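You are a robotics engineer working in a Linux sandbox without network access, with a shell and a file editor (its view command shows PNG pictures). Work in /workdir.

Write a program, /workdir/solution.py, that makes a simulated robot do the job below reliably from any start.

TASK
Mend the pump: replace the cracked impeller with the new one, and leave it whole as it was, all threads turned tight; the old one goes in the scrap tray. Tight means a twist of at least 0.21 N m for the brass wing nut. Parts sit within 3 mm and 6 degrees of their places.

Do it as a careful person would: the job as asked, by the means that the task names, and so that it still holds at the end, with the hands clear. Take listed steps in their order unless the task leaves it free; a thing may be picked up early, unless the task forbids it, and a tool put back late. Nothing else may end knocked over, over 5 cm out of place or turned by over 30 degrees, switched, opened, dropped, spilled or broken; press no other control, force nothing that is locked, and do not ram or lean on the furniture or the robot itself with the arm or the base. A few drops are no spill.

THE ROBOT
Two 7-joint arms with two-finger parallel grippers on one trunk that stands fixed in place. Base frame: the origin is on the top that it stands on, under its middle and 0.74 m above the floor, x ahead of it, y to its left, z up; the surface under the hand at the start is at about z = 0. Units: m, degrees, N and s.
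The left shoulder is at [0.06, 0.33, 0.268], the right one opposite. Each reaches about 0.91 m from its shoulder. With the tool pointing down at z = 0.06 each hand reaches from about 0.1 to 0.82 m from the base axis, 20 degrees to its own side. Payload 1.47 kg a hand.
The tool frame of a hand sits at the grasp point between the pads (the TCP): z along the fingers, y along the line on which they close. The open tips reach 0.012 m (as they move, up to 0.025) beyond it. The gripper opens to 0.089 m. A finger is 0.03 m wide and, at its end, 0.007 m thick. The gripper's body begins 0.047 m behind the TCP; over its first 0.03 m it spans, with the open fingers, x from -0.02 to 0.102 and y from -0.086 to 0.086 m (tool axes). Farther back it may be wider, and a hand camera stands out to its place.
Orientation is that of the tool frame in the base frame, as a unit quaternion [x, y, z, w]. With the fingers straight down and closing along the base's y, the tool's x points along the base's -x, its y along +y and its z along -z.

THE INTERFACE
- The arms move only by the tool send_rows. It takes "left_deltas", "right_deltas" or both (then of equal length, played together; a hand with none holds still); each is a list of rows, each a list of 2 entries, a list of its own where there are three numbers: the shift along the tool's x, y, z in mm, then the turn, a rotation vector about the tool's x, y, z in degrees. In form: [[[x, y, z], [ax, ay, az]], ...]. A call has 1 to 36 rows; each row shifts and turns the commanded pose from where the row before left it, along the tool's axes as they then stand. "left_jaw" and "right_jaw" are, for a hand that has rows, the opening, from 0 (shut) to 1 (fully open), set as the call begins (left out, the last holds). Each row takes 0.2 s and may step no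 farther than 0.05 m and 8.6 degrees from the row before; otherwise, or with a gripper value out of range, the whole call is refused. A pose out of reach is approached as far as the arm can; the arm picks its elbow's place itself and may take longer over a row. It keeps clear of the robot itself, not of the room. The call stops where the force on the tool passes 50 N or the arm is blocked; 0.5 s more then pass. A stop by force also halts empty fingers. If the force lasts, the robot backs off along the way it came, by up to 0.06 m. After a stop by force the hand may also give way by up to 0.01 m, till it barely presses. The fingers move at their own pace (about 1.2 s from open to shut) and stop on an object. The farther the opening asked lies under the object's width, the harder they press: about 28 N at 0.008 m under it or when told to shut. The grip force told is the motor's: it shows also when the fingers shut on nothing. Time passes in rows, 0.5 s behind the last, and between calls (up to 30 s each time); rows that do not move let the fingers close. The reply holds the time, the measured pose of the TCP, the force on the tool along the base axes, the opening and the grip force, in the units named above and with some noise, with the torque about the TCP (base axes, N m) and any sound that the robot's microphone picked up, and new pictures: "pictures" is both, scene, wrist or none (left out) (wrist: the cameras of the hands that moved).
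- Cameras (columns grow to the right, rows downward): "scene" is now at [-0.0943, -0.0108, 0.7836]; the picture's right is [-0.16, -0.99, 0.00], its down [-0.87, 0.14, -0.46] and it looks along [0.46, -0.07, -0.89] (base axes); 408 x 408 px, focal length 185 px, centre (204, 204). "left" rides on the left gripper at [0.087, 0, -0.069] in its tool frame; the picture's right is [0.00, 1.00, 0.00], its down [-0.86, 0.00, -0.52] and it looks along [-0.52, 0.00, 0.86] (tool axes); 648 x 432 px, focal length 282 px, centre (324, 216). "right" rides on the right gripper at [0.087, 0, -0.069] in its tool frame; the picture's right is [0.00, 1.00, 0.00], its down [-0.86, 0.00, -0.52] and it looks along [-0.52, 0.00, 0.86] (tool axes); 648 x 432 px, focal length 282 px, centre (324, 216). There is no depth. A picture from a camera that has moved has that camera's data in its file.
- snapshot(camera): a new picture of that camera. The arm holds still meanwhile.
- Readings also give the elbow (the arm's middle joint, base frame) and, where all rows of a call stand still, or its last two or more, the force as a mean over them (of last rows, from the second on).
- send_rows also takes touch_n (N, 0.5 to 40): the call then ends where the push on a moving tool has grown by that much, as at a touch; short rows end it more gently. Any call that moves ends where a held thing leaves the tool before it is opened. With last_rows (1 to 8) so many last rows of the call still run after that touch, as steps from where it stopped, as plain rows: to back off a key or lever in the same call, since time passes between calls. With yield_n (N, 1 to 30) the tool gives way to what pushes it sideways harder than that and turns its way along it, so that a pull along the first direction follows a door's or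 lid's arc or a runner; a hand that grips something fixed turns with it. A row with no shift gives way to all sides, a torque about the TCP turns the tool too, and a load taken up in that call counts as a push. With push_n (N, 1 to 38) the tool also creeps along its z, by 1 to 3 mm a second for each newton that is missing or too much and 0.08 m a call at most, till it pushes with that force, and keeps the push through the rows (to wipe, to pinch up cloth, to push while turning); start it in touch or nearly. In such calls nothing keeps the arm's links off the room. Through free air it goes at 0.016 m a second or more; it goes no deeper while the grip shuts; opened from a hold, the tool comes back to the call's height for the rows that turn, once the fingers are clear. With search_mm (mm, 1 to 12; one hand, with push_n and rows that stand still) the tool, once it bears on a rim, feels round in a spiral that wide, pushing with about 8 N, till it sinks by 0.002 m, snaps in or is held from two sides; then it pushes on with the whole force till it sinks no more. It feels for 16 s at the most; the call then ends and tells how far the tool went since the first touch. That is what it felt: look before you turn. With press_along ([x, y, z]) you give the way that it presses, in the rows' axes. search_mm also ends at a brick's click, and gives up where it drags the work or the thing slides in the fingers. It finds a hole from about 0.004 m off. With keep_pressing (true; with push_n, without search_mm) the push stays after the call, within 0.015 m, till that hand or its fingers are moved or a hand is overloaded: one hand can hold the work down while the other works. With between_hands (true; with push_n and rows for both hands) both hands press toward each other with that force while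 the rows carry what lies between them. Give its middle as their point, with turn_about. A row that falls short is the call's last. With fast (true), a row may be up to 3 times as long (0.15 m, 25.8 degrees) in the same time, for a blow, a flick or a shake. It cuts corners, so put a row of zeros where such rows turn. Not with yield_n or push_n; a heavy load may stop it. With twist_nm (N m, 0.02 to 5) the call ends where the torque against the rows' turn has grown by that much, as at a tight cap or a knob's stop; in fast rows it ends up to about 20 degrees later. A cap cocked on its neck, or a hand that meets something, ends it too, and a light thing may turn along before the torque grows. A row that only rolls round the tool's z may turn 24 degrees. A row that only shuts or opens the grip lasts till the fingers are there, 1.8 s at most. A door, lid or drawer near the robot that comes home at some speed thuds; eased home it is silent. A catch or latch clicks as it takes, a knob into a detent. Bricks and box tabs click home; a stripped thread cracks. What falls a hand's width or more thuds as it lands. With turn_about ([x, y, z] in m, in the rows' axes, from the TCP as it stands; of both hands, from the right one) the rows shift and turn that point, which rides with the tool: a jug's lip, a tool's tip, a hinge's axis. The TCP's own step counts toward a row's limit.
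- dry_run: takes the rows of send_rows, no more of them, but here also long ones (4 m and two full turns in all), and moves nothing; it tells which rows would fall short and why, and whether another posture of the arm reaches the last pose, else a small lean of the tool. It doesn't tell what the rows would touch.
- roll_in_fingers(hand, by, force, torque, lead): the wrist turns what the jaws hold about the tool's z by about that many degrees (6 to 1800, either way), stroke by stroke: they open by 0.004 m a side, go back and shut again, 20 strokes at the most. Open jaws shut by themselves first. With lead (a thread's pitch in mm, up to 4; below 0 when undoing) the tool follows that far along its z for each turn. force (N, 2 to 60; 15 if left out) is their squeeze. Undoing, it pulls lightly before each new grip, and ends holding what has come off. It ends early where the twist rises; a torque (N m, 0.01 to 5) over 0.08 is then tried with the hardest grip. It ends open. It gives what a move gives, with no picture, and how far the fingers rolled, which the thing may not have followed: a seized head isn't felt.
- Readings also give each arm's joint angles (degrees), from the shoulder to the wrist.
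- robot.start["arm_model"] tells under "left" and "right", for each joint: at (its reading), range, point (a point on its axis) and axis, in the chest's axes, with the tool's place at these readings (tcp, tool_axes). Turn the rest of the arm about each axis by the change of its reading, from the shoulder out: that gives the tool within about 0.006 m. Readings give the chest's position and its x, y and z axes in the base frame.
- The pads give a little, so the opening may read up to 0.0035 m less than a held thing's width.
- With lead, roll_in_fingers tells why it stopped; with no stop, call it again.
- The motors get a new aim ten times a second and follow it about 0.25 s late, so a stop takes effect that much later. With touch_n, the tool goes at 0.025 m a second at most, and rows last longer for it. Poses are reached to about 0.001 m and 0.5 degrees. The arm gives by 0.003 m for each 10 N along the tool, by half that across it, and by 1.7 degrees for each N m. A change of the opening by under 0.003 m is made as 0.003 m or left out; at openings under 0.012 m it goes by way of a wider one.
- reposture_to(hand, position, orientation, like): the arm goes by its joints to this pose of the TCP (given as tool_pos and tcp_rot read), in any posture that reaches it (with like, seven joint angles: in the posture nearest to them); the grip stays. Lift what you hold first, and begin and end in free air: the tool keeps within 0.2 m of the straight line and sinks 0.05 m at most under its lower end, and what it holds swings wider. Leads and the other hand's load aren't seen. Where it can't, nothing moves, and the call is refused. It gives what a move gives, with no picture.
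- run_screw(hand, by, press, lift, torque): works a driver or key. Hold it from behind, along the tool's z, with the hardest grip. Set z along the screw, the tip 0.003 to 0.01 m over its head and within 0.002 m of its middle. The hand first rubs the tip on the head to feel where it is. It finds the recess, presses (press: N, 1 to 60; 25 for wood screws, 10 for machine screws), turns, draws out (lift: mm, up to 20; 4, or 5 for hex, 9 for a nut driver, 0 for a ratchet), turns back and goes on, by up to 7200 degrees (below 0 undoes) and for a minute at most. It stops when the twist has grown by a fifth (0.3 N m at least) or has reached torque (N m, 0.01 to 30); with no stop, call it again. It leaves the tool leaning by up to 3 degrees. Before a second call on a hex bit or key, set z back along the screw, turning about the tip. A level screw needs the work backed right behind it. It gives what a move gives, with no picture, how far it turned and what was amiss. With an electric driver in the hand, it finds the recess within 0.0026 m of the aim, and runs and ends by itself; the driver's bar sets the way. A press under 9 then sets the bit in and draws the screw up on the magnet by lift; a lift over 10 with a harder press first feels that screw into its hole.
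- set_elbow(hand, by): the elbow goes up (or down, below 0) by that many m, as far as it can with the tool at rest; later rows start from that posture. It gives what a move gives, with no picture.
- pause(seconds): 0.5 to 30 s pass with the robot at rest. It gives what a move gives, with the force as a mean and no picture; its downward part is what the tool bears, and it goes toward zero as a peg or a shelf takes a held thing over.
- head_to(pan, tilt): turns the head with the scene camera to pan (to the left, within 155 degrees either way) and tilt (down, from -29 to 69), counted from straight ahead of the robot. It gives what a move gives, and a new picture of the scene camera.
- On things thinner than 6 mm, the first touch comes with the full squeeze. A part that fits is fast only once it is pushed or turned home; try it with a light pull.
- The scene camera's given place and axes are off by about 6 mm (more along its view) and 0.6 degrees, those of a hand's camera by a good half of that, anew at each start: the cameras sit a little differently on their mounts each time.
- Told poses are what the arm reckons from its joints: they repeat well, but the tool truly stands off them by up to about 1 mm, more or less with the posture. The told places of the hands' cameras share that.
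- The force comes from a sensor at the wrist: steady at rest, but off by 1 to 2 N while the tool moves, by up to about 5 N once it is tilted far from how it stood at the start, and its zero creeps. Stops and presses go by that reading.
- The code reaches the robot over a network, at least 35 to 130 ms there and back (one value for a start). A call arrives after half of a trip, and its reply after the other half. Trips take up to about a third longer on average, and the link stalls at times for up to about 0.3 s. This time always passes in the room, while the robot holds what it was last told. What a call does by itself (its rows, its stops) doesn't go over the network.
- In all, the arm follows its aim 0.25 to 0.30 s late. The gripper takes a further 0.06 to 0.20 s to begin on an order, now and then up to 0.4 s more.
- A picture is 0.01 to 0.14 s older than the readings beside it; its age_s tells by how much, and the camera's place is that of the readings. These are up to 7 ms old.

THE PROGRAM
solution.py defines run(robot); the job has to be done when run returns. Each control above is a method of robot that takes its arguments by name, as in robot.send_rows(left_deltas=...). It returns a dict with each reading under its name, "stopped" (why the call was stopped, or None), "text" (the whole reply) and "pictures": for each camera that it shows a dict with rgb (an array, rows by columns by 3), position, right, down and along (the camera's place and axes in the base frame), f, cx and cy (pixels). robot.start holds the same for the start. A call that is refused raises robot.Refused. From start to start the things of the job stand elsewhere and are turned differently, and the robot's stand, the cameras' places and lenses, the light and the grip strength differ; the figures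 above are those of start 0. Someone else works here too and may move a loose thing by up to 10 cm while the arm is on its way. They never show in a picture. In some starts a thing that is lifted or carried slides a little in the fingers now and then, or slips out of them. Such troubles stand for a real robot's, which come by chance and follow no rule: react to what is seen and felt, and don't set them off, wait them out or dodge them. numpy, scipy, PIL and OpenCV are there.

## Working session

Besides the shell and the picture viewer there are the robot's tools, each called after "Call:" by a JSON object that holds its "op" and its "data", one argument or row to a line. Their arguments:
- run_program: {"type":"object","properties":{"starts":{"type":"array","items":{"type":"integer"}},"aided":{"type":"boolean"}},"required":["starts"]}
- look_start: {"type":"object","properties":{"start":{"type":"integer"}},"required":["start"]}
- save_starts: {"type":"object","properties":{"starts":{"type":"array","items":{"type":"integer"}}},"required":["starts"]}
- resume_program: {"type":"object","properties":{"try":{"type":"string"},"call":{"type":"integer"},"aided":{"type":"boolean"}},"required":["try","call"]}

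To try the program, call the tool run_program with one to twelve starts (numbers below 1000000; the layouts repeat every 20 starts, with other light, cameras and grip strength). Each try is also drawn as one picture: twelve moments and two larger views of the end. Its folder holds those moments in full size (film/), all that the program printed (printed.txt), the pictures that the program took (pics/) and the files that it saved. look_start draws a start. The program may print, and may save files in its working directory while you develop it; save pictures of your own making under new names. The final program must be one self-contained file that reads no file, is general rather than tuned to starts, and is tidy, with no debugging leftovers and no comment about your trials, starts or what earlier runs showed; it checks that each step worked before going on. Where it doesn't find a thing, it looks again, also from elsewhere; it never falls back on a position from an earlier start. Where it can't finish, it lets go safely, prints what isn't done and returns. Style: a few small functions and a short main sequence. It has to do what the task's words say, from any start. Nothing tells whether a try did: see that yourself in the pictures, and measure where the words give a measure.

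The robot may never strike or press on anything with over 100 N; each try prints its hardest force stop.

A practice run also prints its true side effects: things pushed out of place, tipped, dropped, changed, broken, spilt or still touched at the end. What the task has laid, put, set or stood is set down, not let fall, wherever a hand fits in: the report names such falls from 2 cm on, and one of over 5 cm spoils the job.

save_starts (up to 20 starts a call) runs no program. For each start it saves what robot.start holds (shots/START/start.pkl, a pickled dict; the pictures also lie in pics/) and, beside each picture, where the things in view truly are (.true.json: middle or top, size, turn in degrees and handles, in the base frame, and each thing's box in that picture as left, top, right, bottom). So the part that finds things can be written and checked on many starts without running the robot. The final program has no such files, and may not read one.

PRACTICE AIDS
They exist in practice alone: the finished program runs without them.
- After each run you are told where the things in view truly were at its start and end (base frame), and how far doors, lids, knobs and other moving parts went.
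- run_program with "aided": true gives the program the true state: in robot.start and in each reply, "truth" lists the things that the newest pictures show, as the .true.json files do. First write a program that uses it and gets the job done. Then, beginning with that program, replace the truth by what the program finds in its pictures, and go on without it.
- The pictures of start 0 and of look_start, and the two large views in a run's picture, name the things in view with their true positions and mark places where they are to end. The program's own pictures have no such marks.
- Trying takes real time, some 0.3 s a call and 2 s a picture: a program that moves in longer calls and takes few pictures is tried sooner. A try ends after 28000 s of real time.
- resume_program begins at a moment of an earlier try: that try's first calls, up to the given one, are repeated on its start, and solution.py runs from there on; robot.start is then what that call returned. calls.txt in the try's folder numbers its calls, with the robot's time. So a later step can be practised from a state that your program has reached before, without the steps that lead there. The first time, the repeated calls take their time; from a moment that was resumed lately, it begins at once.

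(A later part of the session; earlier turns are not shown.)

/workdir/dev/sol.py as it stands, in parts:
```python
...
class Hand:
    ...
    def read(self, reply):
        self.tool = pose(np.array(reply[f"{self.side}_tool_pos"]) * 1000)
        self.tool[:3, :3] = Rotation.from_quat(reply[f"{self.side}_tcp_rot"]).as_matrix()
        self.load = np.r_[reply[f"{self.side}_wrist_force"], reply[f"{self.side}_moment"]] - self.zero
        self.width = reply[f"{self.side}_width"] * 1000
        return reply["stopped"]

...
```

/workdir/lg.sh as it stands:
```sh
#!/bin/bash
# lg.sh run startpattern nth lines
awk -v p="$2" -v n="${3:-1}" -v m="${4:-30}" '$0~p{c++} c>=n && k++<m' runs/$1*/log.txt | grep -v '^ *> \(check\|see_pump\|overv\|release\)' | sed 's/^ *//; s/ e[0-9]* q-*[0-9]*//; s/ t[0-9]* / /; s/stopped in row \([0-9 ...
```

Call:
{"op": "run_program", "data": {
  "starts": [28,29,30,31,32,33],
  "aided": true
}}

```text
start 28: the program ran to its end; ended at 972 s after 594 calls; force stops 0; side effects: none; picture: runs/017_start28/film.png
truly, at the start (base frame, m): new impeller middle [0.179, -0.023, 0.023], turned -26.0 degrees; pump housing middle [0.295, 0.18, 0.106], turned -90.0 degrees; brass wing nut middle [0.295, 0.227, 0.129], turned -90.0 degrees; brass wing nut middle [0.295, 0.133, 0.129], turned -90.0 degrees; scrap tray top [0.34, -0.043, 0.013], turned -106.0 degrees; scrap tray middle [0.34, -0.043, 0.02], turned -106.0 degrees; drain pump leaflet middle [0.571, 0.161, 0.133], turned -91.0 degrees; pump motor middle [0.295, 0.18, 0.071], turned -90.0 degrees; green work board middle [0.315, 0.18, 0.005], turned -90.0 degrees; yellow t-shirt middle [0.274, 0.714, 0.032], its own corners (two of the hem, then the upper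 outer ends) [[0.185, 0.706, 0.002], [0.259, 0.719, 0.001], [0.318, 0.616, 0.001], [0.215, 0.79, 0.001]], the middle of its top edge [0.361, 0.691, 0.002], 22% lying open
truly, at the end (base frame, m): pump housing middle [0.297, 0.182, 0.106], turned -90.0 degrees; brass wing nut middle [0.297, 0.228, 0.129], turned -28.0 degrees; brass wing nut middle [0.297, 0.134, 0.129], turned -24.0 degrees; cracked impeller middle [0.338, -0.041, 0.027], turned -90.0 degrees; scrap tray top [0.341, -0.042, 0.013], turned -106.0 degrees; pump motor middle [0.297, 0.181, 0.071], turned -90.0 degrees; green work board middle [0.316, 0.181, 0.005], turned -90.0 degrees; scrap tray middle [0.341, -0.042, 0.02], turned -106.0 degrees; drain pump leaflet middle [0.571, 0.161, 0.133], turned -91.0 degrees; yellow t-shirt middle [0.274, 0.714, 0.032], its own corners (two of the hem, then the upper outer ends) [[0.185, 0.706, 0.002], [0.259, 0.719, 0.001], [0.318, 0.616, 0.001], [0.215, 0.79, 0.001]], the middle of its top edge [0.361, 0.691, 0.002], 22% lying open
The pump is mended and the cracked impeller is in the scrap tray.

start 29: the program ran to its end; ended at 1088 s after 680 calls; force stops 0; side effects: none; picture: runs/017_start29/film.png
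truly, at the start (base frame, m): new impeller middle [0.236, -0.061, 0.023], turned 70.0 degrees; pump housing middle [0.345, 0.13, 0.106], turned -90.0 degrees; brass wing nut middle [0.345, 0.177, 0.129], turned -90.0 degrees; brass wing nut middle [0.345, 0.083, 0.129], turned -90.0 degrees; scrap tray top [0.382, -0.043, 0.013], turned -127.0 degrees; scrap tray middle [0.382, -0.043, 0.02], turned -127.0 degrees; pump motor middle [0.345, 0.13, 0.071], turned -90.0 degrees; green work board middle [0.365, 0.13, 0.005], turned -90.0 degrees; drain pump leaflet middle [0.615, 0.13, 0.133], turned -90.0 degrees
truly, at the end (base frame, m): pump housing middle [0.346, 0.131, 0.106], turned -90.0 degrees; brass wing nut middle [0.347, 0.178, 0.129], turned -18.0 degrees; brass wing nut middle [0.346, 0.084, 0.129], turned -26.0 degrees; cracked impeller middle [0.379, -0.04, 0.027], turned -89.0 degrees; scrap tray top [0.383, -0.043, 0.013], turned -128.0 degrees; pump motor middle [0.346, 0.131, 0.071], turned -91.0 degrees; green work board middle [0.366, 0.13, 0.005], turned -90.0 degrees; scrap tray middle [0.383, -0.043, 0.02], turned -128.0 degrees; drain pump leaflet middle [0.615, 0.13, 0.133], turned -90.0 degrees; yellow t-shirt middle [0.324, 0.664, 0.032], its own corners (two of the hem, then the upper outer ends) [[0.235, 0.656, 0.002], [0.309, 0.669, 0.001], [0.368, 0.566, 0.001], [0.265, 0.74, 0.001]], the middle of its top edge [0.411, 0.641, 0.002], 22% lying open
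The pump is mended and the cracked impeller is in the scrap tray.

start 30: the program ran to its end; ended at 1017 s after 596 calls; force stops 0; side effects: none; picture: runs/017_start30/film.png
truly, at the start (base frame, m): new impeller middle [0.281, -0.054, 0.023], turned -61.0 degrees; pump housing middle [0.345, 0.13, 0.106], turned -90.0 degrees; brass wing nut middle [0.345, 0.177, 0.129], turned -90.0 degrees; brass wing nut middle [0.345, 0.083, 0.129], turned -90.0 degrees; scrap tray top [0.42, -0.095, 0.013], turned -90.0 degrees; scrap tray middle [0.42, -0.095, 0.02], turned -90.0 degrees; pump motor middle [0.345, 0.13, 0.071], turned -90.0 degrees; green work board middle [0.365, 0.13, 0.005], turned -90.0 degrees; drain pump leaflet middle [0.615, 0.13, 0.133], turned -90.0 degrees
truly, at the end (base frame, m): new impeller middle [0.346, 0.128, 0.092], turned -90.0 degrees; pump housing middle [0.347, 0.128, 0.106], turned -91.0 degrees; brass wing nut middle [0.347, 0.175, 0.129], turned -19.0 degrees; brass wing nut middle [0.346, 0.081, 0.129], turned -23.0 degrees; cracked impeller middle [0.418, -0.094, 0.027], turned -99.0 degrees; scrap tray top [0.421, -0.095, 0.013], turned -90.0 degrees; pump motor middle [0.346, 0.128, 0.071], turned -91.0 degrees; green work board middle [0.366, 0.13, 0.005], turned -90.0 degrees; scrap tray middle [0.421, -0.095, 0.02], turned -90.0 degrees; drain pump leaflet middle [0.615, 0.13, 0.133], turned -90.0 degrees; yellow t-shirt middle [0.324, 0.664, 0.032], its own corners (two of the hem, then the upper outer ends) [[0.235, 0.656, 0.002], [0.309, 0.669, 0.001], [0.368, 0.566, 0.001], [0.265, 0.74, 0.001]], the middle of its top edge [0.411, 0.641, 0.002], 22% lying open
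The pump is mended and the cracked impeller is in the scrap tray.

start 31: the program ran to its end; ended at 971 s after 590 calls; force stops 0; side effects: none; picture: runs/017_start31/film.png
truly, at the start (base frame, m): new impeller middle [0.253, -0.155, 0.023], turned -1.0 degrees; pump housing middle [0.345, 0.13, 0.106], turned -90.0 degrees; brass wing nut middle [0.345, 0.177, 0.129], turned -90.0 degrees; brass wing nut middle [0.345, 0.083, 0.129], turned -90.0 degrees; scrap tray top [0.42, -0.095, 0.013], turned -90.0 degrees; pump motor middle [0.345, 0.13, 0.071], turned -90.0 degrees; green work board middle [0.365, 0.13, 0.005], turned -90.0 degrees; scrap tray middle [0.42, -0.095, 0.02], turned -90.0 degrees; drain pump leaflet middle [0.621, 0.125, 0.133], turned -88.0 degrees
truly, at the end (base frame, m): pump housing middle [0.348, 0.131, 0.106], turned -90.0 degrees; brass wing nut middle [0.348, 0.177, 0.129], turned -22.0 degrees; brass wing nut middle [0.347, 0.083, 0.129], turned -25.0 degrees; cracked impeller middle [0.417, -0.094, 0.027], turned -89.0 degrees; scrap tray top [0.421, -0.095, 0.013], turned -90.0 degrees; pump motor middle [0.347, 0.13, 0.071], turned -90.0 degrees; green work board middle [0.366, 0.13, 0.005], turned -90.0 degrees; scrap tray middle [0.421, -0.095, 0.02], turned -90.0 degrees; drain pump leaflet middle [0.621, 0.125, 0.133], turned -88.0 degrees; yellow t-shirt middle [0.324, 0.664, 0.032], its own corners (two of the hem, then the upper outer ends) [[0.235, 0.656, 0.002], [0.309, 0.669, 0.001], [0.368, 0.566, 0.001], [0.265, 0.74, 0.001]], the middle of its top edge [0.411, 0.641, 0.002], 22% lying open
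The pump is mended and the cracked impeller is in the scrap tray.

start 32: the program ran to its end; ended at 1189 s after 693 calls; force stops 0; side effects: none; picture: runs/017_start32/film.png
truly, at the start (base frame, m): new impeller middle [0.28, -0.143, 0.023], turned 179.0 degrees; pump housing middle [0.345, 0.13, 0.106], turned -90.0 degrees; brass wing nut middle [0.345, 0.177, 0.129], turned -90.0 degrees; brass wing nut middle [0.345, 0.083, 0.129], turned -90.0 degrees; scrap tray top [0.42, -0.095, 0.013], turned -90.0 degrees; pump motor middle [0.345, 0.13, 0.071], turned -90.0 degrees; drain pump leaflet middle [0.615, 0.13, 0.133], turned -90.0 degrees; green work board middle [0.365, 0.13, 0.005], turned -90.0 degrees; scrap tray middle [0.42, -0.095, 0.02], turned -90.0 degrees
truly, at the end (base frame, m): new impeller middle [0.347, 0.131, 0.092], turned -177.0 degrees; pump housing middle [0.347, 0.131, 0.106], turned -90.0 degrees; brass wing nut middle [0.346, 0.083, 0.129], turned -27.0 degrees; brass wing nut middle [0.224, 0.055, 0.018], turned -158.0 degrees; cracked impeller middle [0.416, -0.093, 0.027], turned -89.0 degrees; scrap tray top [0.421, -0.095, 0.013], turned -90.0 degrees; pump motor middle [0.347, 0.13, 0.071], turned -90.0 degrees; green work board middle [0.366, 0.13, 0.005], turned -90.0 degrees; scrap tray middle [0.421, -0.095, 0.02], turned -90.0 degrees; yellow t-shirt middle [0.324, 0.664, 0.032], its own corners (two of the hem, then the upper outer ends) [[0.235, 0.656, 0.002], [0.309, 0.669, 0.001], [0.368, 0.566, 0.001], [0.265, 0.74, 0.001]], the middle of its top edge [0.411, 0.641, 0.002], 22% lying open; drain pump leaflet middle [0.615, 0.13, 0.133], turned -90.0 degrees
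Setback: something is in the hand's way
Setback: the wing nut is not on its stud
Setback: the wing nut is not to be seen
Setback: the wing nut is not to be seen
Setback: the wing nut is not to be seen
Setback: the wing nut is not to be seen
Setback: the wing nut is not to be seen
Not done: tighten the left wing nut; take the hand clear

start 33: the program ran to its end; ended at 1046 s after 628 calls; force stops 0; side effects: none; picture: runs/017_start33/film.png
truly, at the start (base frame, m): new impeller middle [0.32, -0.146, 0.023], turned -12.0 degrees; pump housing middle [0.345, 0.13, 0.106], turned -90.0 degrees; brass wing nut middle [0.345, 0.177, 0.129], turned -90.0 degrees; brass wing nut middle [0.345, 0.083, 0.129], turned -90.0 degrees; scrap tray top [0.404, -0.046, 0.013], turned 91.0 degrees; pump motor middle [0.345, 0.13, 0.071], turned -90.0 degrees; green work board middle [0.365, 0.13, 0.005], turned -90.0 degrees; drain pump leaflet middle [0.615, 0.13, 0.133], turned -90.0 degrees; scrap tray middle [0.404, -0.046, 0.02], turned 91.0 degrees
truly, at the end (base frame, m): pump housing middle [0.347, 0.134, 0.106], turned -90.0 degrees; brass wing nut middle [0.347, 0.18, 0.129], turned -25.0 degrees; brass wing nut middle [0.347, 0.086, 0.129], turned -30.0 degrees; cracked impeller middle [0.401, -0.044, 0.027], turned -90.0 degrees; scrap tray top [0.405, -0.045, 0.013], turned 91.0 degrees; pump motor middle [0.347, 0.133, 0.071], turned -90.0 degrees; green work board middle [0.366, 0.131, 0.005], turned -90.0 degrees; scrap tray middle [0.405, -0.045, 0.02], turned 91.0 degrees; drain pump leaflet middle [0.615, 0.13, 0.133], turned -90.0 degrees; yellow t-shirt middle [0.324, 0.664, 0.032], its own corners (two of the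 hem, then the upper outer ends) [[0.235, 0.656, 0.002], [0.309, 0.669, 0.001], [0.368, 0.566, 0.001], [0.265, 0.74, 0.001]], the middle of its top edge [0.411, 0.641, 0.002], 22% lying open
The pump is mended and the cracked impeller is in the scrap tray.
```

```bash
cd /workdir; grep -n '!!\|^> ' runs/017_start32/log.txt | cut -c1-140 | head -50
```

```text
1:> get_ready #0 .
23:> remove_nut #17 . wing nut
129:  !! set_down Trouble("something is in the hand's way")
130: !! remove_nut Trouble("something is in the hand's way")
131:> free_hand #110 .
135:> follow_pump #113 .
144:> remove_nut #116 . wing nut
171:> remove_nut #125 . wing nut
294:> remove_housing #228 . housing
335:> scrap_impeller #250 . cracked impeller
411:> fit_impeller #303 . new impeller
488:> fit_housing #348 . housing
541:> fit_nut #377 . wing nut
638: !! fit_nut Trouble('the wing nut is not on its stud')
639:> free_hand #430 .
643:> follow_pump #433 .
651:> fit_nut #435 . wing nut
820:> fit_nut #557 . wing nut
860:   !! find Trouble('the wing nut is not to be seen')
861:  !! slip_on Trouble('the wing nut is not to be seen')
862: !! fit_nut Trouble('the wing nut is not to be seen')
863:> free_hand #578 .
867:> follow_pump #581 .
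876:> fit_nut #584 . wing nut
922:   !! find Trouble('the wing nut is not to be seen')
923:  !! slip_on Trouble('the wing nut is not to be seen')
924: !! fit_nut Trouble('the wing nut is not to be seen')
925:> free_hand #609 .
929:> follow_pump #612 .
938:> fit_nut #615 . wing nut
978:   !! find Trouble('the wing nut is not to be seen')
979:  !! slip_on Trouble('the wing nut is not to be seen')
980: !! fit_nut Trouble('the wing nut is not to be seen')
981:> free_hand #636 .
985:> follow_pump #639 .
994:> fit_nut #642 . wing nut
1034:   !! find Trouble('the wing nut is not to be seen')
1035:  !! slip_on Trouble('the wing nut is not to be seen')
1036: !! fit_nut Trouble('the wing nut is not to be seen')
1037:> free_hand #663 .
1041:> follow_pump #666 .
1050:> fit_nut #669 . wing nut
1090:   !! find Trouble('the wing nut is not to be seen')
1091:  !! slip_on Trouble('the wing nut is not to be seen')
1092: !! fit_nut Trouble('the wing nut is not to be seen')
1093:> free_hand #690 .
```

View /workdir/runs/017_start32/film.png

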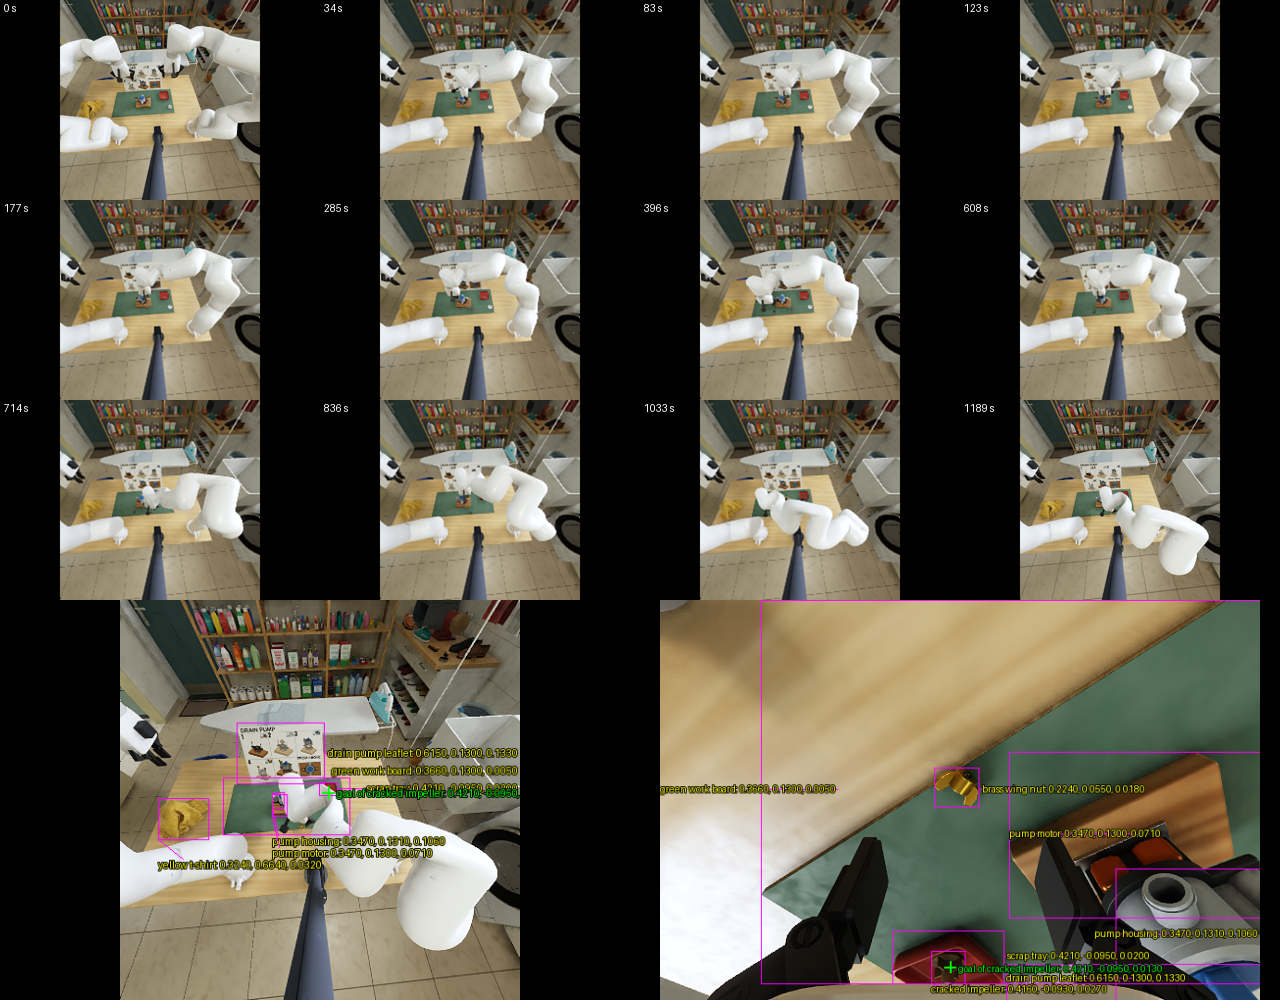

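```bash
cd /workdir && sed -n '112,170p' runs/017_start32/log.txt | sed 's/^ *//; s/brass wing //g' | cut -c1-230
```

```text
#95 t163 jaws <345.7 83.1 153.8 y-180.1 t0.3> F -0.1 -1.1 0.1 Mz 0.01 w16.5 g28 e546 q57
#96 t166 unscrew <344.8 83.3 154.3 y0.2 t0.2> F -2.3 1.5 -5.5 Mz 0.01 w16.5 g28 e545 q-121
#97 t168 jaws <344.8 83.3 154.3 y0.2 t0.3> F -0.2 0.2 0.0 Mz -0.01 w41.6 g0 e545 q-121
#98 t170 move <346.1 82.9 156.4 y-180.3 t0.2> F 0.0 0.2 0.1 Mz 0.0 w41.6 g0 e546 q57
#99 t172 shift <346.3 83.5 155.1 y-180.2 t0.2> F 0.1 0.2 -0.1 Mz 0.0 w41.6 g0 e546 q57
#100 t173 shift <345.3 83.2 154.0 y-180.2 t0.2> F -0.1 0.4 0.0 Mz -0.01 w41.6 g0 e546 q57
#101 t174 jaws <345.3 83.0 154.0 y-180.2 t0.1> F 0.0 -0.4 0.0 Mz 0.0 w16.5 g28 e546 q57
#102 t177 unscrew <345.5 83.2 157.4 y-0.3 t0.2> F -0.8 -0.3 0.1 Mz 0.0 w16.5 g28 e546 q-120
#103 t178 shift <345.8 83.4 159.5 y-0.3 t0.3> F 0.2 0.1 -0.4 Mz 0.0 w16.5 g28 e546 q-120
#104 t180 shift <345.6 83.3 161.1 y-0.3 t0.3> F 0.2 -0.1 -0.1 Mz -0.01 w16.5 g28 e546 q-120
#105 t181 shift <345.6 83.2 163.1 y-0.3 t0.3> F 0.3 0.1 -0.3 Mz -0.01 w16.5 g28 e547 q-120
#106 t182 shift <345.6 83.2 164.6 y-0.3 t0.3> F 0.0 0.2 -0.2 Mz 0.0 w16.5 g27 e547 q-120
#107 t183 shift <345.6 83.0 166.2 y-0.3 t0.3> F -0.1 0.2 -0.2 Mz 0.0 w16.5 g28 e547 q-121
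> set_down #107 . <256.9 42.5 9.0 y-0.2 t0.0>
#108 t184 move <345.3 82.9 180.2 y-0.3 t0.3> F 0.0 0.2 -0.2 Mz 0.0 w16.5 g28 e549 q-121
#109 t186 move <257.0 41.8 180.8 y-0.2 t0.3> F 0.0 0.3 -0.1 Mz 0.0 w16.5 g29 e564 q-120
#110 t191 feel <257.0 43.5 71.5 y-0.1 t0.3> F -0.2 0.2 -0.5 Mz 0.0 w0.0 g18 e553 q-114 stopped in row 22 (right hand): the held thing left the tool; the commanded pose is now the measured one
!! set_down Trouble("something is in the hand's way")
!! remove_nut Trouble("something is in the hand's way")
> free_hand #110 .
#111 t192 free_hand <257.0 43.5 71.5 y-0.2 t0.4> F -0.1 0.4 -0.2 Mz 0.0 w0.0 g22 e553 q-114
#112 t194 jaws <257.0 43.5 71.5 y-0.2 t0.4> F 0.1 0.1 -0.3 Mz 0.01 w14.1 g0 e553 q-114
#113 t196 feel <256.9 43.6 106.6 y-0.2 t0.3> F -0.2 0.4 0.1 Mz 0.0 w14.1 g0 e559 q-117
> follow_pump #113 .
> overview #113 . -80
#114 t197 move <257.2 43.2 177.9 y-0.2 t0.3> F -0.3 0.0 0.1 Mz 0.0 w14.1 g0 e564 q-121
#115 t199 move <286.4 50.3 274.8 y-0.2 t0.1> F -0.1 0.3 0.1 Mz 0.0 w88.4 g0 e565 q-123
LOOK v0116 nut [257, 44, 20] y-15 t0
> see_pump #116 . . . (5, 5, 0.01, 0.01, 0.01, 10)
= locate ['PUMP'] 25 <345.6 130.2 75.0 y-0.2 t0.0> -> (<345.3 129.8 75.0 y-0.1 t0.0>, 0.66)
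= locate ['MOTOR'] 25 <345.6 130.2 75.0 y-0.2 t0.0> -> (<346.0 129.7 75.0 y-0.1 t0.0>, 0.52)
= see_pump True
> remove_nut #116 . wing nut
> free_place #116 . wing nut
> overview #116 .
#117 t202 move <285.1 50.5 274.4 y0.3 t0.1> F 0.0 0.2 0.1 Mz 0.0 w88.4 g0 e565 q-124
LOOK v0118 
= free_place <257.5 222.0 9.0 y-0.1 t0.0>
> on_pump #118 . wing nut
#119 t204 move <344.7 82.4 182.0 y-0.1 t0.3> F -0.1 -0.1 0.4 Mz 0.0 w59.6 g0 e549 q-121
LOOK v0120 
> see_pump #120 . . .
= locate ['PUMP'] 1 <345.3 129.8 75.0 y-0.1 t0.0> -> (<345.6 130.1 75.0 y-0.1 t0.0>, 0.59)
= locate ['MOTOR'] 1 <345.3 129.8 75.0 y-0.1 t0.0> -> (<346.1 130.1 75.0 y-0.2 t0.0>, 0.46)
= see_pump True
= locate ['NUT'] 48 <345.5 83.1 119.0 y-90.1 t0.0> -> (<345.5 83.1 118.7 y-1.4 t0.0>, 0.31)
#121 t207 move <345.3 82.6 182.5 y-170.1 t0.3> F -0.2 0.1 0.1 Mz 0.01 w59.6 g0 e550 q47
LOOK v0122 
> see_pump #122 . . .
= locate ['PUMP'] 1 <345.6 130.1 75.0 y-0.1 t0.0> -> (<345.4 130.3 75.0 y-0.1 t0.0>, 0.60)
= locate ['MOTOR'] 1 <345.6 130.1 75.0 y-0.1 t0.0> -> (<345.0 130.3 75.0 y-0.1 t0.0>, 0.45)
= see_pump True
= locate ['NUT'] 48 <345.3 83.3 119.0 y-90.1 t0.0> -> (<345.3 83.3 118.8 y13.7 t0.0>, 0.35)
= on_pump False
> find #122 . wing nut
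#123 t210 move <257.1 44.3 177.6 y-0.2 t0.0> F 0.1 0.0 0.0 Mz 0.0 w59.6 g0 e565 q-118
#124 t215 feel <256.7 43.6 72.5 y-0.3 t0.0> F 0.1 0.2 0.1 Mz 0.0 w59.6 g0 e553 q-116
LOOK v0125 
= locate ['NUT'] 1 <257.0 43.5 9.0 y-0.2 t0.0> -> (<258.4 44.1 9.0 y5.4 t0.0>, 0.47)
```

```bash
cd /workdir && sed -n '262,294p' runs/017_start32/log.txt | sed 's/^ *//; s/brass wing //g' | cut -c1-200; grep -n 'LOOK.*nut' runs/017_start32/log.txt | sed 's/brass wing //g' | cut -c1-200
```

```text
#205 t358 jaws <344.7 177.3 153.5 y0.0 t0.3> F -0.1 0.4 0.2 Mz 0.0 w41.6 g0 e509 q-113
#206 t360 move <347.0 177.0 156.8 y-179.9 t0.3> F -0.2 -0.2 0.2 Mz 0.01 w41.6 g0 e511 q57
#207 t362 shift <345.9 178.2 155.6 y-179.8 t0.3> F -0.3 -0.2 0.3 Mz 0.01 w41.6 g0 e510 q57
#208 t363 shift <344.8 177.3 153.6 y-179.8 t0.3> F -0.2 -0.2 0.6 Mz 0.01 w41.6 g0 e510 q57
#209 t364 shift <346.1 177.4 153.6 y-179.8 t0.3> F 0.0 0.0 0.5 Mz 0.01 w41.6 g0 e510 q57
#210 t365 shift <346.1 177.4 153.6 y-179.8 t0.3> F -0.3 0.1 0.5 Mz 0.0 w41.6 g0 e510 q57
#211 t367 jaws <345.8 177.3 153.7 y-179.8 t0.3> F -0.2 -1.3 0.8 Mz 0.02 w16.5 g28 e510 q57
#212 t370 unscrew <345.4 177.2 157.3 y0.0 t0.1> F 0.0 0.1 0.4 Mz 0.0 w16.5 g28 e509 q-113
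#213 t371 shift <345.2 177.1 159.3 y-0.1 t0.1> F -0.1 0.0 0.0 Mz 0.0 w16.5 g27 e509 q-113
#214 t372 shift <345.3 177.2 159.9 y-0.1 t0.1> F -0.2 0.1 0.0 Mz 0.0 w16.5 g28 e510 q-113
#215 t373 shift <345.2 178.2 162.0 y-0.1 t0.1> F -0.2 0.0 -0.1 Mz 0.0 w16.5 g28 e509 q-113
#216 t374 shift <345.1 177.9 164.1 y-0.1 t0.1> F -0.3 0.0 0.2 Mz 0.0 w16.5 g27 e510 q-113
#217 t376 shift <345.3 177.9 165.8 y-0.1 t0.1> F 0.0 -0.1 -0.1 Mz 0.01 w16.5 g28 e510 q-113
#218 t377 shift <345.2 177.9 165.7 y-0.1 t0.1> F 0.1 -0.1 0.2 Mz 0.0 w16.5 g28 e510 q-113
#219 t378 shift <345.4 177.8 166.8 y-0.1 t0.1> F 0.1 0.2 0.1 Mz 0.0 w16.5 g28 e510 q-113
> set_down #219 . <257.5 222.4 9.0 y-0.1 t0.0>
#220 t379 move <345.0 177.3 180.5 y-0.1 t0.1> F 0.1 0.0 0.2 Mz 0.01 w16.5 g28 e513 q-113
#221 t380 move <257.4 222.4 181.2 y-0.1 t0.1> F 0.0 -0.2 0.2 Mz 0.01 w16.5 g27 e510 q-102
#222 t386 feel <257.7 221.8 71.4 y-0.1 t0.1> F 0.0 0.2 0.4 Mz 0.01 w16.5 g27 e483 q-101
LOOK v0223 nut [258, 222, 53] y-16 t0
> see_grasp #223 . .
= locate ['NUT'] 3 <257.7 221.9 42.9 y-15.1 t0.1> -> (<258.1 222.0 42.9 y-15.3 t0.1>, 0.66)
= locate ['NUT'] 36 <261.7 221.8 46.2 y-15.0 t8.0> -> (<261.5 222.1 40.3 y-15.6 t4.5>, 0.71)
= see_grasp True
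#224 t389 feel <256.9 222.2 38.5 y0.0 t3.8> F 0.0 0.0 0.7 Mz 0.0 w16.5 g28 e463 q-102 stopped in row 14 (right hand): the force on the tool changed by as much as was asked; the commanded pose now lies
#225 t390 jaws <256.8 222.1 38.4 y0.0 t3.8> F -0.1 -0.1 0.4 Mz 0.0 w30.8 g0 e463 q-102
#226 t393 feel <256.4 221.9 74.0 y0.0 t3.7> F -0.3 0.0 0.4 Mz 0.0 w30.8 g0 e477 q-103
> find #226 . wing nut
#227 t394 move <257.4 221.9 73.9 y-0.0 t0.2> F 0.0 0.0 0.0 Mz 0.01 w59.6 g0 e483 q-100
LOOK v0228 nut [255, 221, 20] y-15 t0
= locate ['NUT'] 1 <257.5 222.4 9.0 y-0.1 t0.0> -> (<255.2 222.2 9.0 y-1.3 t0.0>, 0.39)
= locate ['NUT'] 12 <262.6 222.1 9.0 y-90.1 t0.0> -> (<255.4 221.9 9.0 y-15.2 t0.0>, 0.62)
> remove_housing #228 . housing
9:    LOOK v0007 new impeller [280, -143, 23] y179 t0; pump housing [345, 130, 106] y-90 t0; nut [345, 177, 129] y-90 t0; nut [345, 83, 129] y-90 t0; scrap tray [420, -95, 20] y-90 t0
139:    LOOK v0116 nut [257, 44, 20] y-15 t0
281:    LOOK v0223 nut [258, 222, 53] y-16 t0
291:    LOOK v0228 nut [255, 221, 20] y-15 t0
388:    LOOK v0292 nut [256, 221, 20] y-15 t0; nut [258, 44, 20] y-15 t0; cracked impeller [285, 51, 247] y-89 t2
558:    LOOK v0387 nut [347, 84, 152] y0 t0
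579:    LOOK v0400 nut [343, 83, 155] y1 t1
598:    LOOK v0411 nut [343, 83, 156] y0 t1
624:    LOOK v0428 nut [224, 55, 18] y-158 t90
692:    LOOK v0455 nut [347, 84, 153] y1 t0
717:    LOOK v0471 new impeller [346, 130, 92] y-177 t0; pump housing [347, 130, 106] y-90 t0; nut [346, 83, 135] y-1 t0
812:    LOOK v0557 new impeller [347, 131, 92] y-177 t0; pump housing [347, 131, 106] y-90 t0; nut [346, 83, 129] y-27 t0
```

```bash
cd /workdir && sed -n '541,628p' runs/017_start32/log.txt | grep -v '> see\|= see' | sed 's/^ *//; s/brass wing //g; s/ e[0-9]* q-*[0-9]*//' | cut -c1-150
```

```text
> fit_nut #377 . wing nut
> on_pump #377 . wing nut
= on_pump False
> slip_on #377 . wing nut 6
> find #377 . wing nut
#378 t626 move <257.9 44.1 177.6 y5.5 t0.3> F 0.2 0.3 0.2 Mz 0.01 w60.1 g0
#379 t631 feel <257.6 43.4 72.8 y5.6 t0.2> F 0.4 -0.2 -0.2 Mz 0.02 w60.1 g0
LOOK v0380 
= locate ['NUT'] 1 <258.4 44.1 9.0 y5.4 t0.0> -> (<258.5 44.3 9.0 y4.9 t0.0>, 0.38)
= locate ['NUT'] 12 <263.8 45.0 9.0 y-84.6 t0.0> -> (<257.5 44.3 9.0 y-15.2 t0.0>, 0.62)
> grip #380 . wing nut
#381 t632 move <257.2 44.8 72.6 y-15.4 t0.2> F 0.1 0.1 0.4 Mz 0.02 w31.2 g0
#382 t634 feel <257.3 44.1 36.9 y-15.3 t0.3> F 0.0 0.1 0.5 Mz 0.02 w31.2 g0
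#383 t636 jaws <257.3 43.9 37.9 y-15.3 t0.3> F 0.0 -0.2 0.0 Mz 0.01 w16.7 g27
#384 t638 move <257.2 44.5 180.5 y-15.3 t0.3> F 0.1 0.2 -0.1 Mz 0.01 w16.7 g29
#385 t640 move <346.7 83.9 181.1 y-0.5 t0.5> F -0.1 0.0 -0.4 Mz 0.02 w16.7 g28
#386 t641 feel <346.6 83.9 170.2 y-0.3 t0.0> F 0.0 0.0 0.0 Mz 0.01 w16.7 g28
LOOK v0387 nut [347, 84, 152] y0 t0
= locate ['NUT'] 3 <346.9 84.4 141.3 y-15.3 t0.3> -> (<348.0 83.8 141.3 y-2.2 t0.3>, 0.60)
= locate ['NUT'] 36 <350.9 84.4 144.6 y-15.1 t8.3> -> (<351.1 83.8 138.0 y-2.1 t1.2>, 0.67)
= locate ['PUMP'] 1 <347.2 131.0 75.0 y-0.3 t0.0> -> (<347.6 130.8 75.0 y-0.3 t0.0>, 0.61)
= locate ['MOTOR'] 1 <347.2 131.0 75.0 y-0.3 t0.0> -> (<347.3 130.6 75.0 y-0.3 t0.0>, 0.43)
#388 t642 feel <343.8 83.9 166.8 y1.4 t1.4> F 0.1 0.1 0.0 Mz 0.01 w16.7 g28
#389 t644 shift <343.9 83.6 164.5 y1.4 t1.4> F 0.1 0.1 0.1 Mz 0.0 w16.7 g28
#390 t645 shift <343.9 83.5 163.4 y1.4 t1.4> F 0.2 0.1 0.1 Mz 0.01 w16.7 g27
#391 t646 shift <344.1 83.7 161.2 y1.4 t1.4> F 0.3 0.3 0.0 Mz 0.01 w16.7 g28
#392 t647 shift <344.2 83.9 160.8 y1.4 t1.3> F 0.1 0.5 1.4 Mz 0.02 w16.7 g28
#393 t648 shift <343.7 83.9 160.8 y1.4 t1.3> F 1.0 0.3 2.7 Mz 0.01 w16.7 g28
#394 t650 shift <343.7 84.0 160.8 y1.4 t1.3> F -0.3 -0.8 5.0 Mz 0.01 w16.7 g28
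#395 t651 shift <343.7 83.9 160.8 y1.4 t1.2> F -0.2 0.2 5.8 Mz 0.01 w16.7 g29
#396 t652 shift <343.7 83.9 160.8 y1.4 t1.2> F 0.0 0.2 5.9 Mz 0.02 w16.7 g28
#397 t653 shift <343.7 84.0 160.8 y1.4 t1.2> F -0.6 -0.7 7.7 Mz 0.02 w16.7 g28
#398 t654 shift <343.6 83.9 160.8 y1.4 t1.4> F 0.2 0.3 1.1 Mz 0.02 w16.7 g28
#399 t655 move <343.3 83.4 173.8 y1.4 t1.3> F 0.0 0.3 0.2 Mz 0.01 w16.7 g28
LOOK v0400 nut [343, 83, 155] y1 t1
= locate ['NUT'] 3 <347.1 83.5 141.5 y-15.4 t0.2> -> (<346.6 83.5 141.5 y0.8 t0.2>, 0.66)
= locate ['NUT'] 36 <351.6 83.6 145.4 y-15.2 t7.9> -> (<347.3 83.8 140.8 y-0.4 t0.4>, 0.70)
= locate ['PUMP'] 1 <347.6 130.8 75.0 y-0.3 t0.0> -> (<347.5 130.7 75.0 y-0.3 t0.0>, 0.64)
= locate ['MOTOR'] 1 <347.6 130.8 75.0 y-0.3 t0.0> -> (<347.4 130.5 75.0 y-0.3 t0.0>, 0.43)
#401 t657 feel <343.2 83.3 166.5 y0.7 t1.2> F 0.2 0.0 0.0 Mz 0.02 w16.7 g28
#402 t658 shift <343.4 83.7 164.4 y0.7 t1.2> F 0.2 0.4 0.2 Mz 0.02 w16.7 g28
#403 t659 shift <343.4 83.5 163.2 y0.7 t1.2> F 0.2 0.3 0.2 Mz 0.02 w16.7 g28
#404 t660 shift <343.6 83.8 161.3 y0.7 t1.2> F 0.1 0.3 0.0 Mz 0.02 w16.7 g28
#405 t662 shift <343.7 84.0 161.0 y0.7 t1.2> F 0.0 0.8 1.8 Mz 0.02 w16.7 g28
#406 t663 shift <343.2 84.0 161.0 y0.6 t1.2> F 1.2 0.3 2.7 Mz 0.01 w16.7 g28
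#407 t664 shift <343.2 84.1 161.0 y0.7 t1.2> F -0.4 -0.7 4.7 Mz 0.01 w16.7 g28
#408 t665 shift <343.3 84.2 161.0 y0.7 t1.2> F -0.9 -1.5 6.7 Mz 0.0 w16.7 g28
#409 t666 shift <343.2 84.2 161.0 y0.7 t1.2> F -0.1 0.2 0.9 Mz 0.01 w16.7 g28
#410 t668 move <343.7 83.4 174.5 y0.1 t1.1> F 0.1 0.2 -0.3 Mz 0.01 w16.7 g28
LOOK v0411 nut [343, 83, 156] y0 t1
= locate ['NUT'] 3 <347.1 83.4 142.3 y-15.4 t0.0> -> (<346.5 83.1 142.3 y1.2 t0.1>, 0.70)
= locate ['NUT'] 36 <351.6 83.4 146.0 y-15.3 t8.0> -> (<347.9 83.4 141.0 y-1.4 t0.6>, 0.73)
= locate ['PUMP'] 1 <347.5 130.7 75.0 y-0.3 t0.0> -> (<347.2 130.8 75.0 y-0.2 t0.0>, 0.64)
= locate ['MOTOR'] 1 <347.5 130.7 75.0 y-0.3 t0.0> -> (<347.1 130.8 75.0 y-0.3 t0.0>, 0.42)
#412 t669 feel <344.6 84.4 166.2 y-1.4 t1.3> F 0.2 0.3 -0.2 Mz 0.02 w16.7 g28
#413 t670 shift <344.6 84.4 166.2 y-1.4 t1.3> F 0.0 0.3 -0.1 Mz 0.02 w16.7 g28
#414 t672 shift <345.7 84.5 165.9 y-1.4 t1.3> F 0.1 0.2 0.0 Mz 0.02 w16.7 g28
#415 t673 shift <345.7 84.5 165.9 y-1.4 t1.3> F 0.0 0.4 -0.3 Mz 0.02 w16.7 g28
#416 t674 shift <344.8 84.5 165.9 y-1.4 t1.3> F -0.1 0.2 -0.3 Mz 0.02 w16.7 g28
#417 t675 shift <344.5 83.6 164.8 y-1.4 t1.3> F -0.4 0.1 -0.1 Mz 0.01 w16.7 g28
#418 t676 shift <344.8 83.7 162.6 y-1.4 t1.3> F 0.0 0.2 -0.5 Mz 0.02 w16.7 g28
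#419 t678 shift <344.8 83.8 160.6 y-1.4 t1.3> F 0.2 0.3 0.9 Mz 0.01 w16.7 g28
#420 t679 shift <344.8 83.8 160.6 y-1.4 t1.3> F 0.6 0.5 0.7 Mz 0.02 w16.7 g28
#421 t680 shift <344.8 83.9 160.6 y-1.4 t1.3> F -0.1 -0.2 2.5 Mz 0.01 w16.7 g28
#422 t681 shift <344.9 83.9 160.5 y-1.4 t1.3> F -0.6 -1.0 4.3 Mz 0.0 w16.7 g28
#423 t682 shift <344.6 83.1 160.9 y-1.4 t1.3> F -0.1 0.6 0.6 Mz 0.01 w16.7 g28
#424 t684 jaws <344.5 83.1 160.8 y-1.4 t1.3> F 0.3 0.3 0.1 Mz 0.01 w30.8 g0 heard: thud
#425 t686 feel <345.2 83.8 196.4 y-1.4 t1.3> F 0.4 0.1 0.2 Mz 0.01 w30.8 g0
> on_pump #425 . wing nut
#426 t687 move <346.7 83.5 196.1 y-0.2 t0.5> F -0.1 0.1 0.4 Mz 0.01 w60.1 g0
#427 t688 feel <346.9 83.6 182.1 y-0.2 t0.0> F 0.2 0.4 0.2 Mz 0.01 w60.1 g0
LOOK v0428 nut [224, 55, 18] y-158 t90
= locate ['PUMP'] 1 <347.2 130.8 75.0 y-0.2 t0.0> -> (<347.3 130.7 75.0 y-0.3 t0.0>, 0.66)
= locate ['MOTOR'] 1 <347.2 130.8 75.0 y-0.2 t0.0> -> (<347.2 130.6 75.0 y-0.3 t0.0>, 0.43)
```

```bash
cd /workdir && cat lk.py; cat dev/off.py; cat > slides.py <<'E'
import re,sys,glob,numpy as np
for f in sorted(sum([glob.glob('/workdir/runs/%s*/log.txt'%a) for a in sys.argv[1:]],[])):
    L=open(f).read().split('\n'); print(f.split('/')[-2])
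    for i,l in enumerate(L):
        if '> see_grasp' in l and '= locate' in L[i+1]:
            r=[]
            for m in L[i+1:i+3]:
                a,b=[np.array([float(x) for x in re.findall(r'-?\d+\.\d',p)]) for p in re.findall(r'<([^>]*)>',m)]
                r.append((a,b,float(m[-5:-1])))
            tr=[t for t in L[i-1].split('; ') if ' t' in t]
            print('  ',l.split()[2],L[i+1].split("'")[1][:3],'%.2f %.2f'%(r[0][2],r[1][2]),'*'*(r[1][2]>r[0][2]+.05),'d0',(r[0][1]-r[0][0])[:2].round(1),'slid',(r[1][1]-r[0][1])[[0,2,4]].round(1))
E
python3 slides.py 017 | awk '{printf "%s%s", $0, (NR%2?"   |":"\n")}'
```

```text
import sys; sys.path.insert(0,'/workdir/dev')
from off import *
sc=float(sys.argv[2])
mont([cv2.resize(load(f).rgb.astype(np.uint8),None,fx=sc,fy=sc,interpolation=cv2.INTER_AREA) for f in sys.argv[3:]],int(sys.argv[1]))
import sys,pickle,glob,json,time,os; sys.path.insert(0,'/workdir/dev')
from sol import *
from PIL import Image
np.set_printoptions(suppress=True,precision=2,linewidth=170)
def load(f):
    d=pickle.load(open(f,'rb')); p=d['pic']; p['rgb']=cv2.imdecode(p['rgb'],1)
    v=View(p,d['mount'],[(finger_shape(d['width']),d['tool'])]); v.d=d; v.file=f
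    return v
def fmt(x): return '<%.1f %.1f %.1f y%.1f t%.1f>' % (*x[:3, 3], yaw_of(x), tilt_of(x))
def truth(v,name): return [t for t in v.d['truth'] or [] if name in t['name'] and 'tilt' in t]
def overlay(v,items,size=300,pad=10,text=''):
    pts=np.vstack([v.pixels(T,v.match(sh,T,2)[0]) for sh,T in items])
    c=np.clip(bounds(pts).mean(0),0,[640,425]); h=min(np.ptp(pts,axis=0).max()/2+pad,300)
    lo=np.maximum(c-h,0).astype(int); hi=(c+h).astype(int); s=size/(2*h)
    a=cv2.resize(v.rgb[lo[1]:hi[1],lo[0]:hi[0]],None,fx=s,fy=s,interpolation=cv2.INTER_CUBIC).clip(0,255).astype(np.uint8)
    for u in ((pts-lo+0.5)*s-0.5): cv2.circle(a,tuple(int(x) for x in u.round()),1,(255,0,255),-1)
    cv2.putText(a,text,(2,12),0,0.4,(255,255,0),1)
    return a
def mont(ims,cols,out='/workdir/a.png'):
    h=max(a.shape[0] for a in ims);w=max(a.shape[1] for a in ims)
    W=np.zeros((h*((len(ims)+cols-1)//cols),w*cols,3),np.uint8)
    for i,a in enumerate(ims): W[i//cols*h:i//cols*h+a.shape[0],i%cols*w:i%cols*w+a.shape[1]]=a
    Image.fromarray(W).save(out)
def masks(v):
    a=np.zeros_like(v.rgb,dtype=np.uint8)
    for c,col in dict(green=(0,90,0),brown=(120,70,30),white=(255,255,255),blue=(0,0,255),red=(255,0,0),brass=(255,255,0)).items(): a[v.mask(c)>0]=col
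    return a
017_start28   |   #109 NUT 0.76 0.82 * d0 [-0.5 -0.3] slid [ 2.8 -2.9  0.8]
   #219 NUT 0.75 0.78  d0 [ 1.  -0.2] slid [ 1.4 -1.2  1.2]   |   #238 HOU 0.78 0.78  d0 [0.3 0. ] slid [ 0.  -0.2  0.2]
   #286 IMP 0.78 0.82  d0 [ 0.3 -0.2] slid [ 0.6 -1.   0.2]   |   #308 IMP 0.74 0.75  d0 [ 0.3 -0.2] slid [ 0.  -0.6  1. ]
   #353 HOU 0.78 0.78  d0 [-0.3  0.1] slid [0. 0. 0.]   |   #381 NUT 0.78 0.79  d0 [ 0.  -0.2] slid [ 0.8 -0.7  1. ]
   #493 NUT 0.75 0.75  d0 [ 0.2 -0.1] slid [ 1.6 -1.3  0.7]   |017_start29
   #121 NUT 0.77 0.80  d0 [ 1.5 -0.2] slid [ 1.2 -1.1  0.6]   |   #221 NUT 0.69 0.74  d0 [0.3 0. ] slid [ 2.4 -2.4  0.7]
   #240 HOU 0.74 0.74  d0 [0.5 0.1] slid [-0.1  0.   0. ]   |   #288 IMP 0.81 0.82  d0 [1.  0.3] slid [ 0.4 -0.7  0.3]
   #312 IMP 0.69 0.78 * d0 [ 0.9 -1.2] slid [-0.3  1.   0.7]   |   #359 HOU 0.76 0.76  d0 [-0.4  1.3] slid [-0.1  0.1  0.1]
   #389 NUT 0.73 0.75  d0 [1.8 0.7] slid [ 0.3 -0.3  0.6]   |   #509 NUT 0.71 0.80 * d0 [ 0.1 -0.3] slid [ 2.5 -2.7  0.2]
   #520 NUT 0.74 0.75  d0 [-0.2  0.5] slid [ 0.6 -0.6  0.1]   |   #531 NUT 0.78 0.79  d0 [ 0.3 -0.3] slid [ 0.1 -0.1 -0.2]
   #542 NUT 0.76 0.79  d0 [ 0.  -0.1] slid [0.  0.1 0.3]   |   #553 NUT 0.75 0.76  d0 [0.1 0. ] slid [-1.   0.9  1.2]
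   #565 NUT 0.77 0.78  d0 [-0.1 -0.1] slid [-0.1  0.2 -0.1]   |   #579 NUT 0.73 0.75  d0 [-0.2  0.1] slid [0.1 0.1 0.2]
017_start30   |   #116 NUT 0.75 0.79  d0 [-0.2 -0.2] slid [ 2.1 -2.   0.3]
   #216 NUT 0.71 0.73  d0 [1. 0.] slid [-0.1  0.2  0.2]   |   #234 HOU 0.73 0.73  d0 [ 0.2 -0.3] slid [ 0.  -0.3  0.1]
   #282 IMP 0.77 0.78  d0 [ 0.6 -0.1] slid [ 0.3 -0.6  0.2]   |   #304 IMP 0.75 0.76  d0 [-0.2  0.2] slid [ 0.1 -0.6  0.7]
   #346 HOU 0.40 0.76 * d0 [-0.4  0.1] slid [ 0.2 -5.1 -0.1]   |   #372 NUT 0.74 0.77  d0 [ 0.3 -0.1] slid [ 1.1 -1.   0.5]
   #483 NUT 0.78 0.79  d0 [0.3 0.3] slid [-0.1  0.3  0.2]   |017_start31
   #109 NUT 0.77 0.78  d0 [1.2 0.1] slid [ 0.4 -0.4 -0.1]   |   #209 NUT 0.71 0.73  d0 [0.9 0.1] slid [ 0.9 -0.8  0.6]
   #227 HOU 0.74 0.75  d0 [ 0.1 -0.4] slid [ 0.  -0.4  0.2]   |   #277 IMP 0.74 0.78  d0 [0.9 0. ] slid [ 0.5 -1.1  0.8]
   #298 IMP 0.77 0.79  d0 [ 0.4 -0.4] slid [ 0.2 -0.7  0.9]   |   #336 HOU 0.72 0.73  d0 [ 0.  -0.4] slid [-0.1  0.1  0. ]
   #365 NUT 0.77 0.77  d0 [0.  0.1] slid [ 0.  -0.3  1.5]   |   #484 NUT 0.76 0.80  d0 [ 0.8 -0.3] slid [ 1.7 -1.7  0.7]
017_start32   |   #223 NUT 0.66 0.71  d0 [0.4 0.1] slid [ 3.4 -2.6  4.4]
   #245 HOU 0.69 0.70  d0 [ 0.2 -0.6] slid [ 0.  -0.3  0. ]   |   #295 IMP 0.56 0.66 * d0 [0.5 0.3] slid [ 1.2 -2.5  2. ]
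   #319 IMP 0.58 0.61  d0 [ 0.3 -0.9] slid [-0.5  0.3  0.8]   |   #360 HOU 0.68 0.68  d0 [ 0.1 -0.4] slid [-0.1 -0.2  0.2]
   #387 NUT 0.60 0.67 * d0 [ 1.1 -0.6] slid [ 3.1 -3.3  0.9]   |   #400 NUT 0.66 0.70  d0 [-0.5  0. ] slid [ 0.7 -0.7  0.2]
   #411 NUT 0.70 0.73  d0 [-0.6 -0.3] slid [ 1.4 -1.3  0.5]   |   #455 NUT 0.72 0.76  d0 [0.8 0.1] slid [ 1.3 -1.4 -0.2]
017_start33   |   #118 NUT 0.75 0.78  d0 [-0.4  0.2] slid [ 1.7 -1.5  0.6]
   #223 NUT 0.75 0.76  d0 [0.7 0.5] slid [ 1.5 -1.3  0.3]   |   #241 HOU 0.83 0.84  d0 [0.3 0. ] slid [ 0.1 -0.3  0.2]
   #290 IMP 0.72 0.81 * d0 [0.3 0.2] slid [ 1.  -1.8  0.2]   |   #315 IMP 0.78 0.79  d0 [0.4 0. ] slid [ 0.  -0.2  0.2]
   #372 HOU 0.79 0.80  d0 [-0.1  0.3] slid [ 0.   0.2 -0.1]   |   #402 NUT 0.73 0.76  d0 [ 0.4 -0.2] slid [-2.1  1.4  2.8]
   #524 NUT 0.72 0.75  d0 [0.4 0.4] slid [ 0.7 -0.6  0.6]   |
```

```bash
cd /workdir && for s in 28 29 30 31 32 33; do echo -n "$s: "; grep '^      #' runs/017_start$s/log.txt | grep -v ' L[a-z]' | sed 's/.* e\([0-9-]*\) q.*/\1/' | awk 'NR%40==1{printf "%s ",$1}'; echo; done; grep -h 'heard' runs/017*/log.txt | sed 's/.*heard/heard/' | sort | uniq -c; ./lg.sh 017_start30 '> fit_housing' 1 22 160; grep -n 'LOOK.*housing' runs/017_start33/log.txt | sed 's/brass wing //g' | cut -c1-170
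```

```text
28: 565 539 539 485 496 488 563 509 542 539 531 479 478 481 
29: 564 546 547 504 511 505 524 522 523 545 545 542 502 501 500 495 
30: 562 545 546 505 510 458 547 519 543 542 542 505 496 509 
31: 562 545 546 504 501 537 517 564 542 542 544 499 496 500 
32: 559 546 545 508 509 510 523 524 565 545 528 420 493 467 460 
33: 562 545 546 509 510 503 521 526 533 542 541 541 509 494 499 
      1 heard: thud
> fit_housing #335 . housing
> on_pump #335 . housing
= on_pump False
> slip_on #335 . housing 8
> find #335 . housing
#336 move <346.2 128.9 177.1 y0.0 t0.1> F -0.3 0.1 -0.3 Mz 0.01 w59.9 g0
#337 move <445.6 29.6 177.0 y-0.5 t0.1> F -0.4 -0.2 -0.1 Mz 0.01 w59.9 g0
#338 feel <445.3 29.8 115.6 y0.0 t0.1> F -0.3 -0.3 -0.1 Mz 0.0 w59.9 g0
LOOK v0339 
= locate ['HOUSING'] 1 <445.4 29.8 9.0 y-0.2 t0.0> -> (<445.8 30.1 9.0 y-0.2 t0.0>, 0.79)
> grip #339 . housing
#340 move <445.9 29.8 116.1 y-0.3 t0.3> F -0.4 -0.2 -0.4 Mz 0.0 w26.0 g0
#341 feel <445.8 30.3 80.9 y-0.3 t0.3> F -0.3 -0.2 -0.2 Mz 0.01 w26.0 g0
#342 jaws <445.8 30.3 81.0 y-0.3 t0.3> F -0.2 -0.4 0.1 Mz 0.0 w12.0 g28
#343 move <446.8 31.2 224.7 y-0.3 t0.3> F -0.4 0.1 -1.3 Mz 0.0 w12.0 g28
#344 move <345.3 129.3 224.0 y-0.3 t0.3> F -0.3 0.0 -1.1 Mz 0.0 w12.0 g28
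#345 feel <346.9 129.9 213.4 y-0.3 t0.3> F -0.4 -0.3 -1.0 Mz 0.0 w12.0 g28
LOOK v0346 pump housing [346, 130, 167] y-90 t0
> see_grasp #346 . .
= locate ['HOUSING'] 3 <346.9 129.7 141.4 y-15.2 t0.0> -> (<346.5 129.8 141.5 y-0.4 t0.3>, 0.40)
= locate ['HOUSING'] 36 <356.9 129.6 145.1 y-15.1 t8.0> -> (<346.7 129.8 136.4 y-0.4 t0.2>, 0.76)
= see_grasp True
9:    LOOK v0007 new impeller [320, -146, 23] y-12 t0; pump housing [345, 130, 106] y-90 t0; nut [345, 177, 129] y-90 t0; nut [345, 83, 129] y-90 t0; scrap tray [404, -46
297:    LOOK v0241 pump housing [285, -36, 74] y-90 t0; cracked impeller [345, 130, 92] y-90 t0
307:    LOOK v0246 pump housing [286, -37, 40] y-90 t0
492:    LOOK v0372 pump housing [346, 132, 174] y-91 t0
520:    LOOK v0390 pump housing [347, 132, 106] y-90 t0
575:    LOOK v0422 pump housing [346, 132, 106] y-90 t0; nut [346, 84, 135] y1 t0
675:    LOOK v0513 new impeller [346, 132, 92] y-91 t2; pump housing [347, 132, 106] y-90 t0; nut [259, 223, 20] y-15 t0; nut [346, 85, 129] y-30 t0; scrap tray [405, -45
724:    LOOK v0539 pump housing [347, 133, 106] y-90 t0; nut [347, 179, 135] y0 t0
820:    LOOK v0626 new impeller [347, 133, 92] y-91 t2; pump housing [347, 134, 106] y-90 t0; nut [347, 180, 129] y-25 t0; nut [347, 86, 129] y-30 t0
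```

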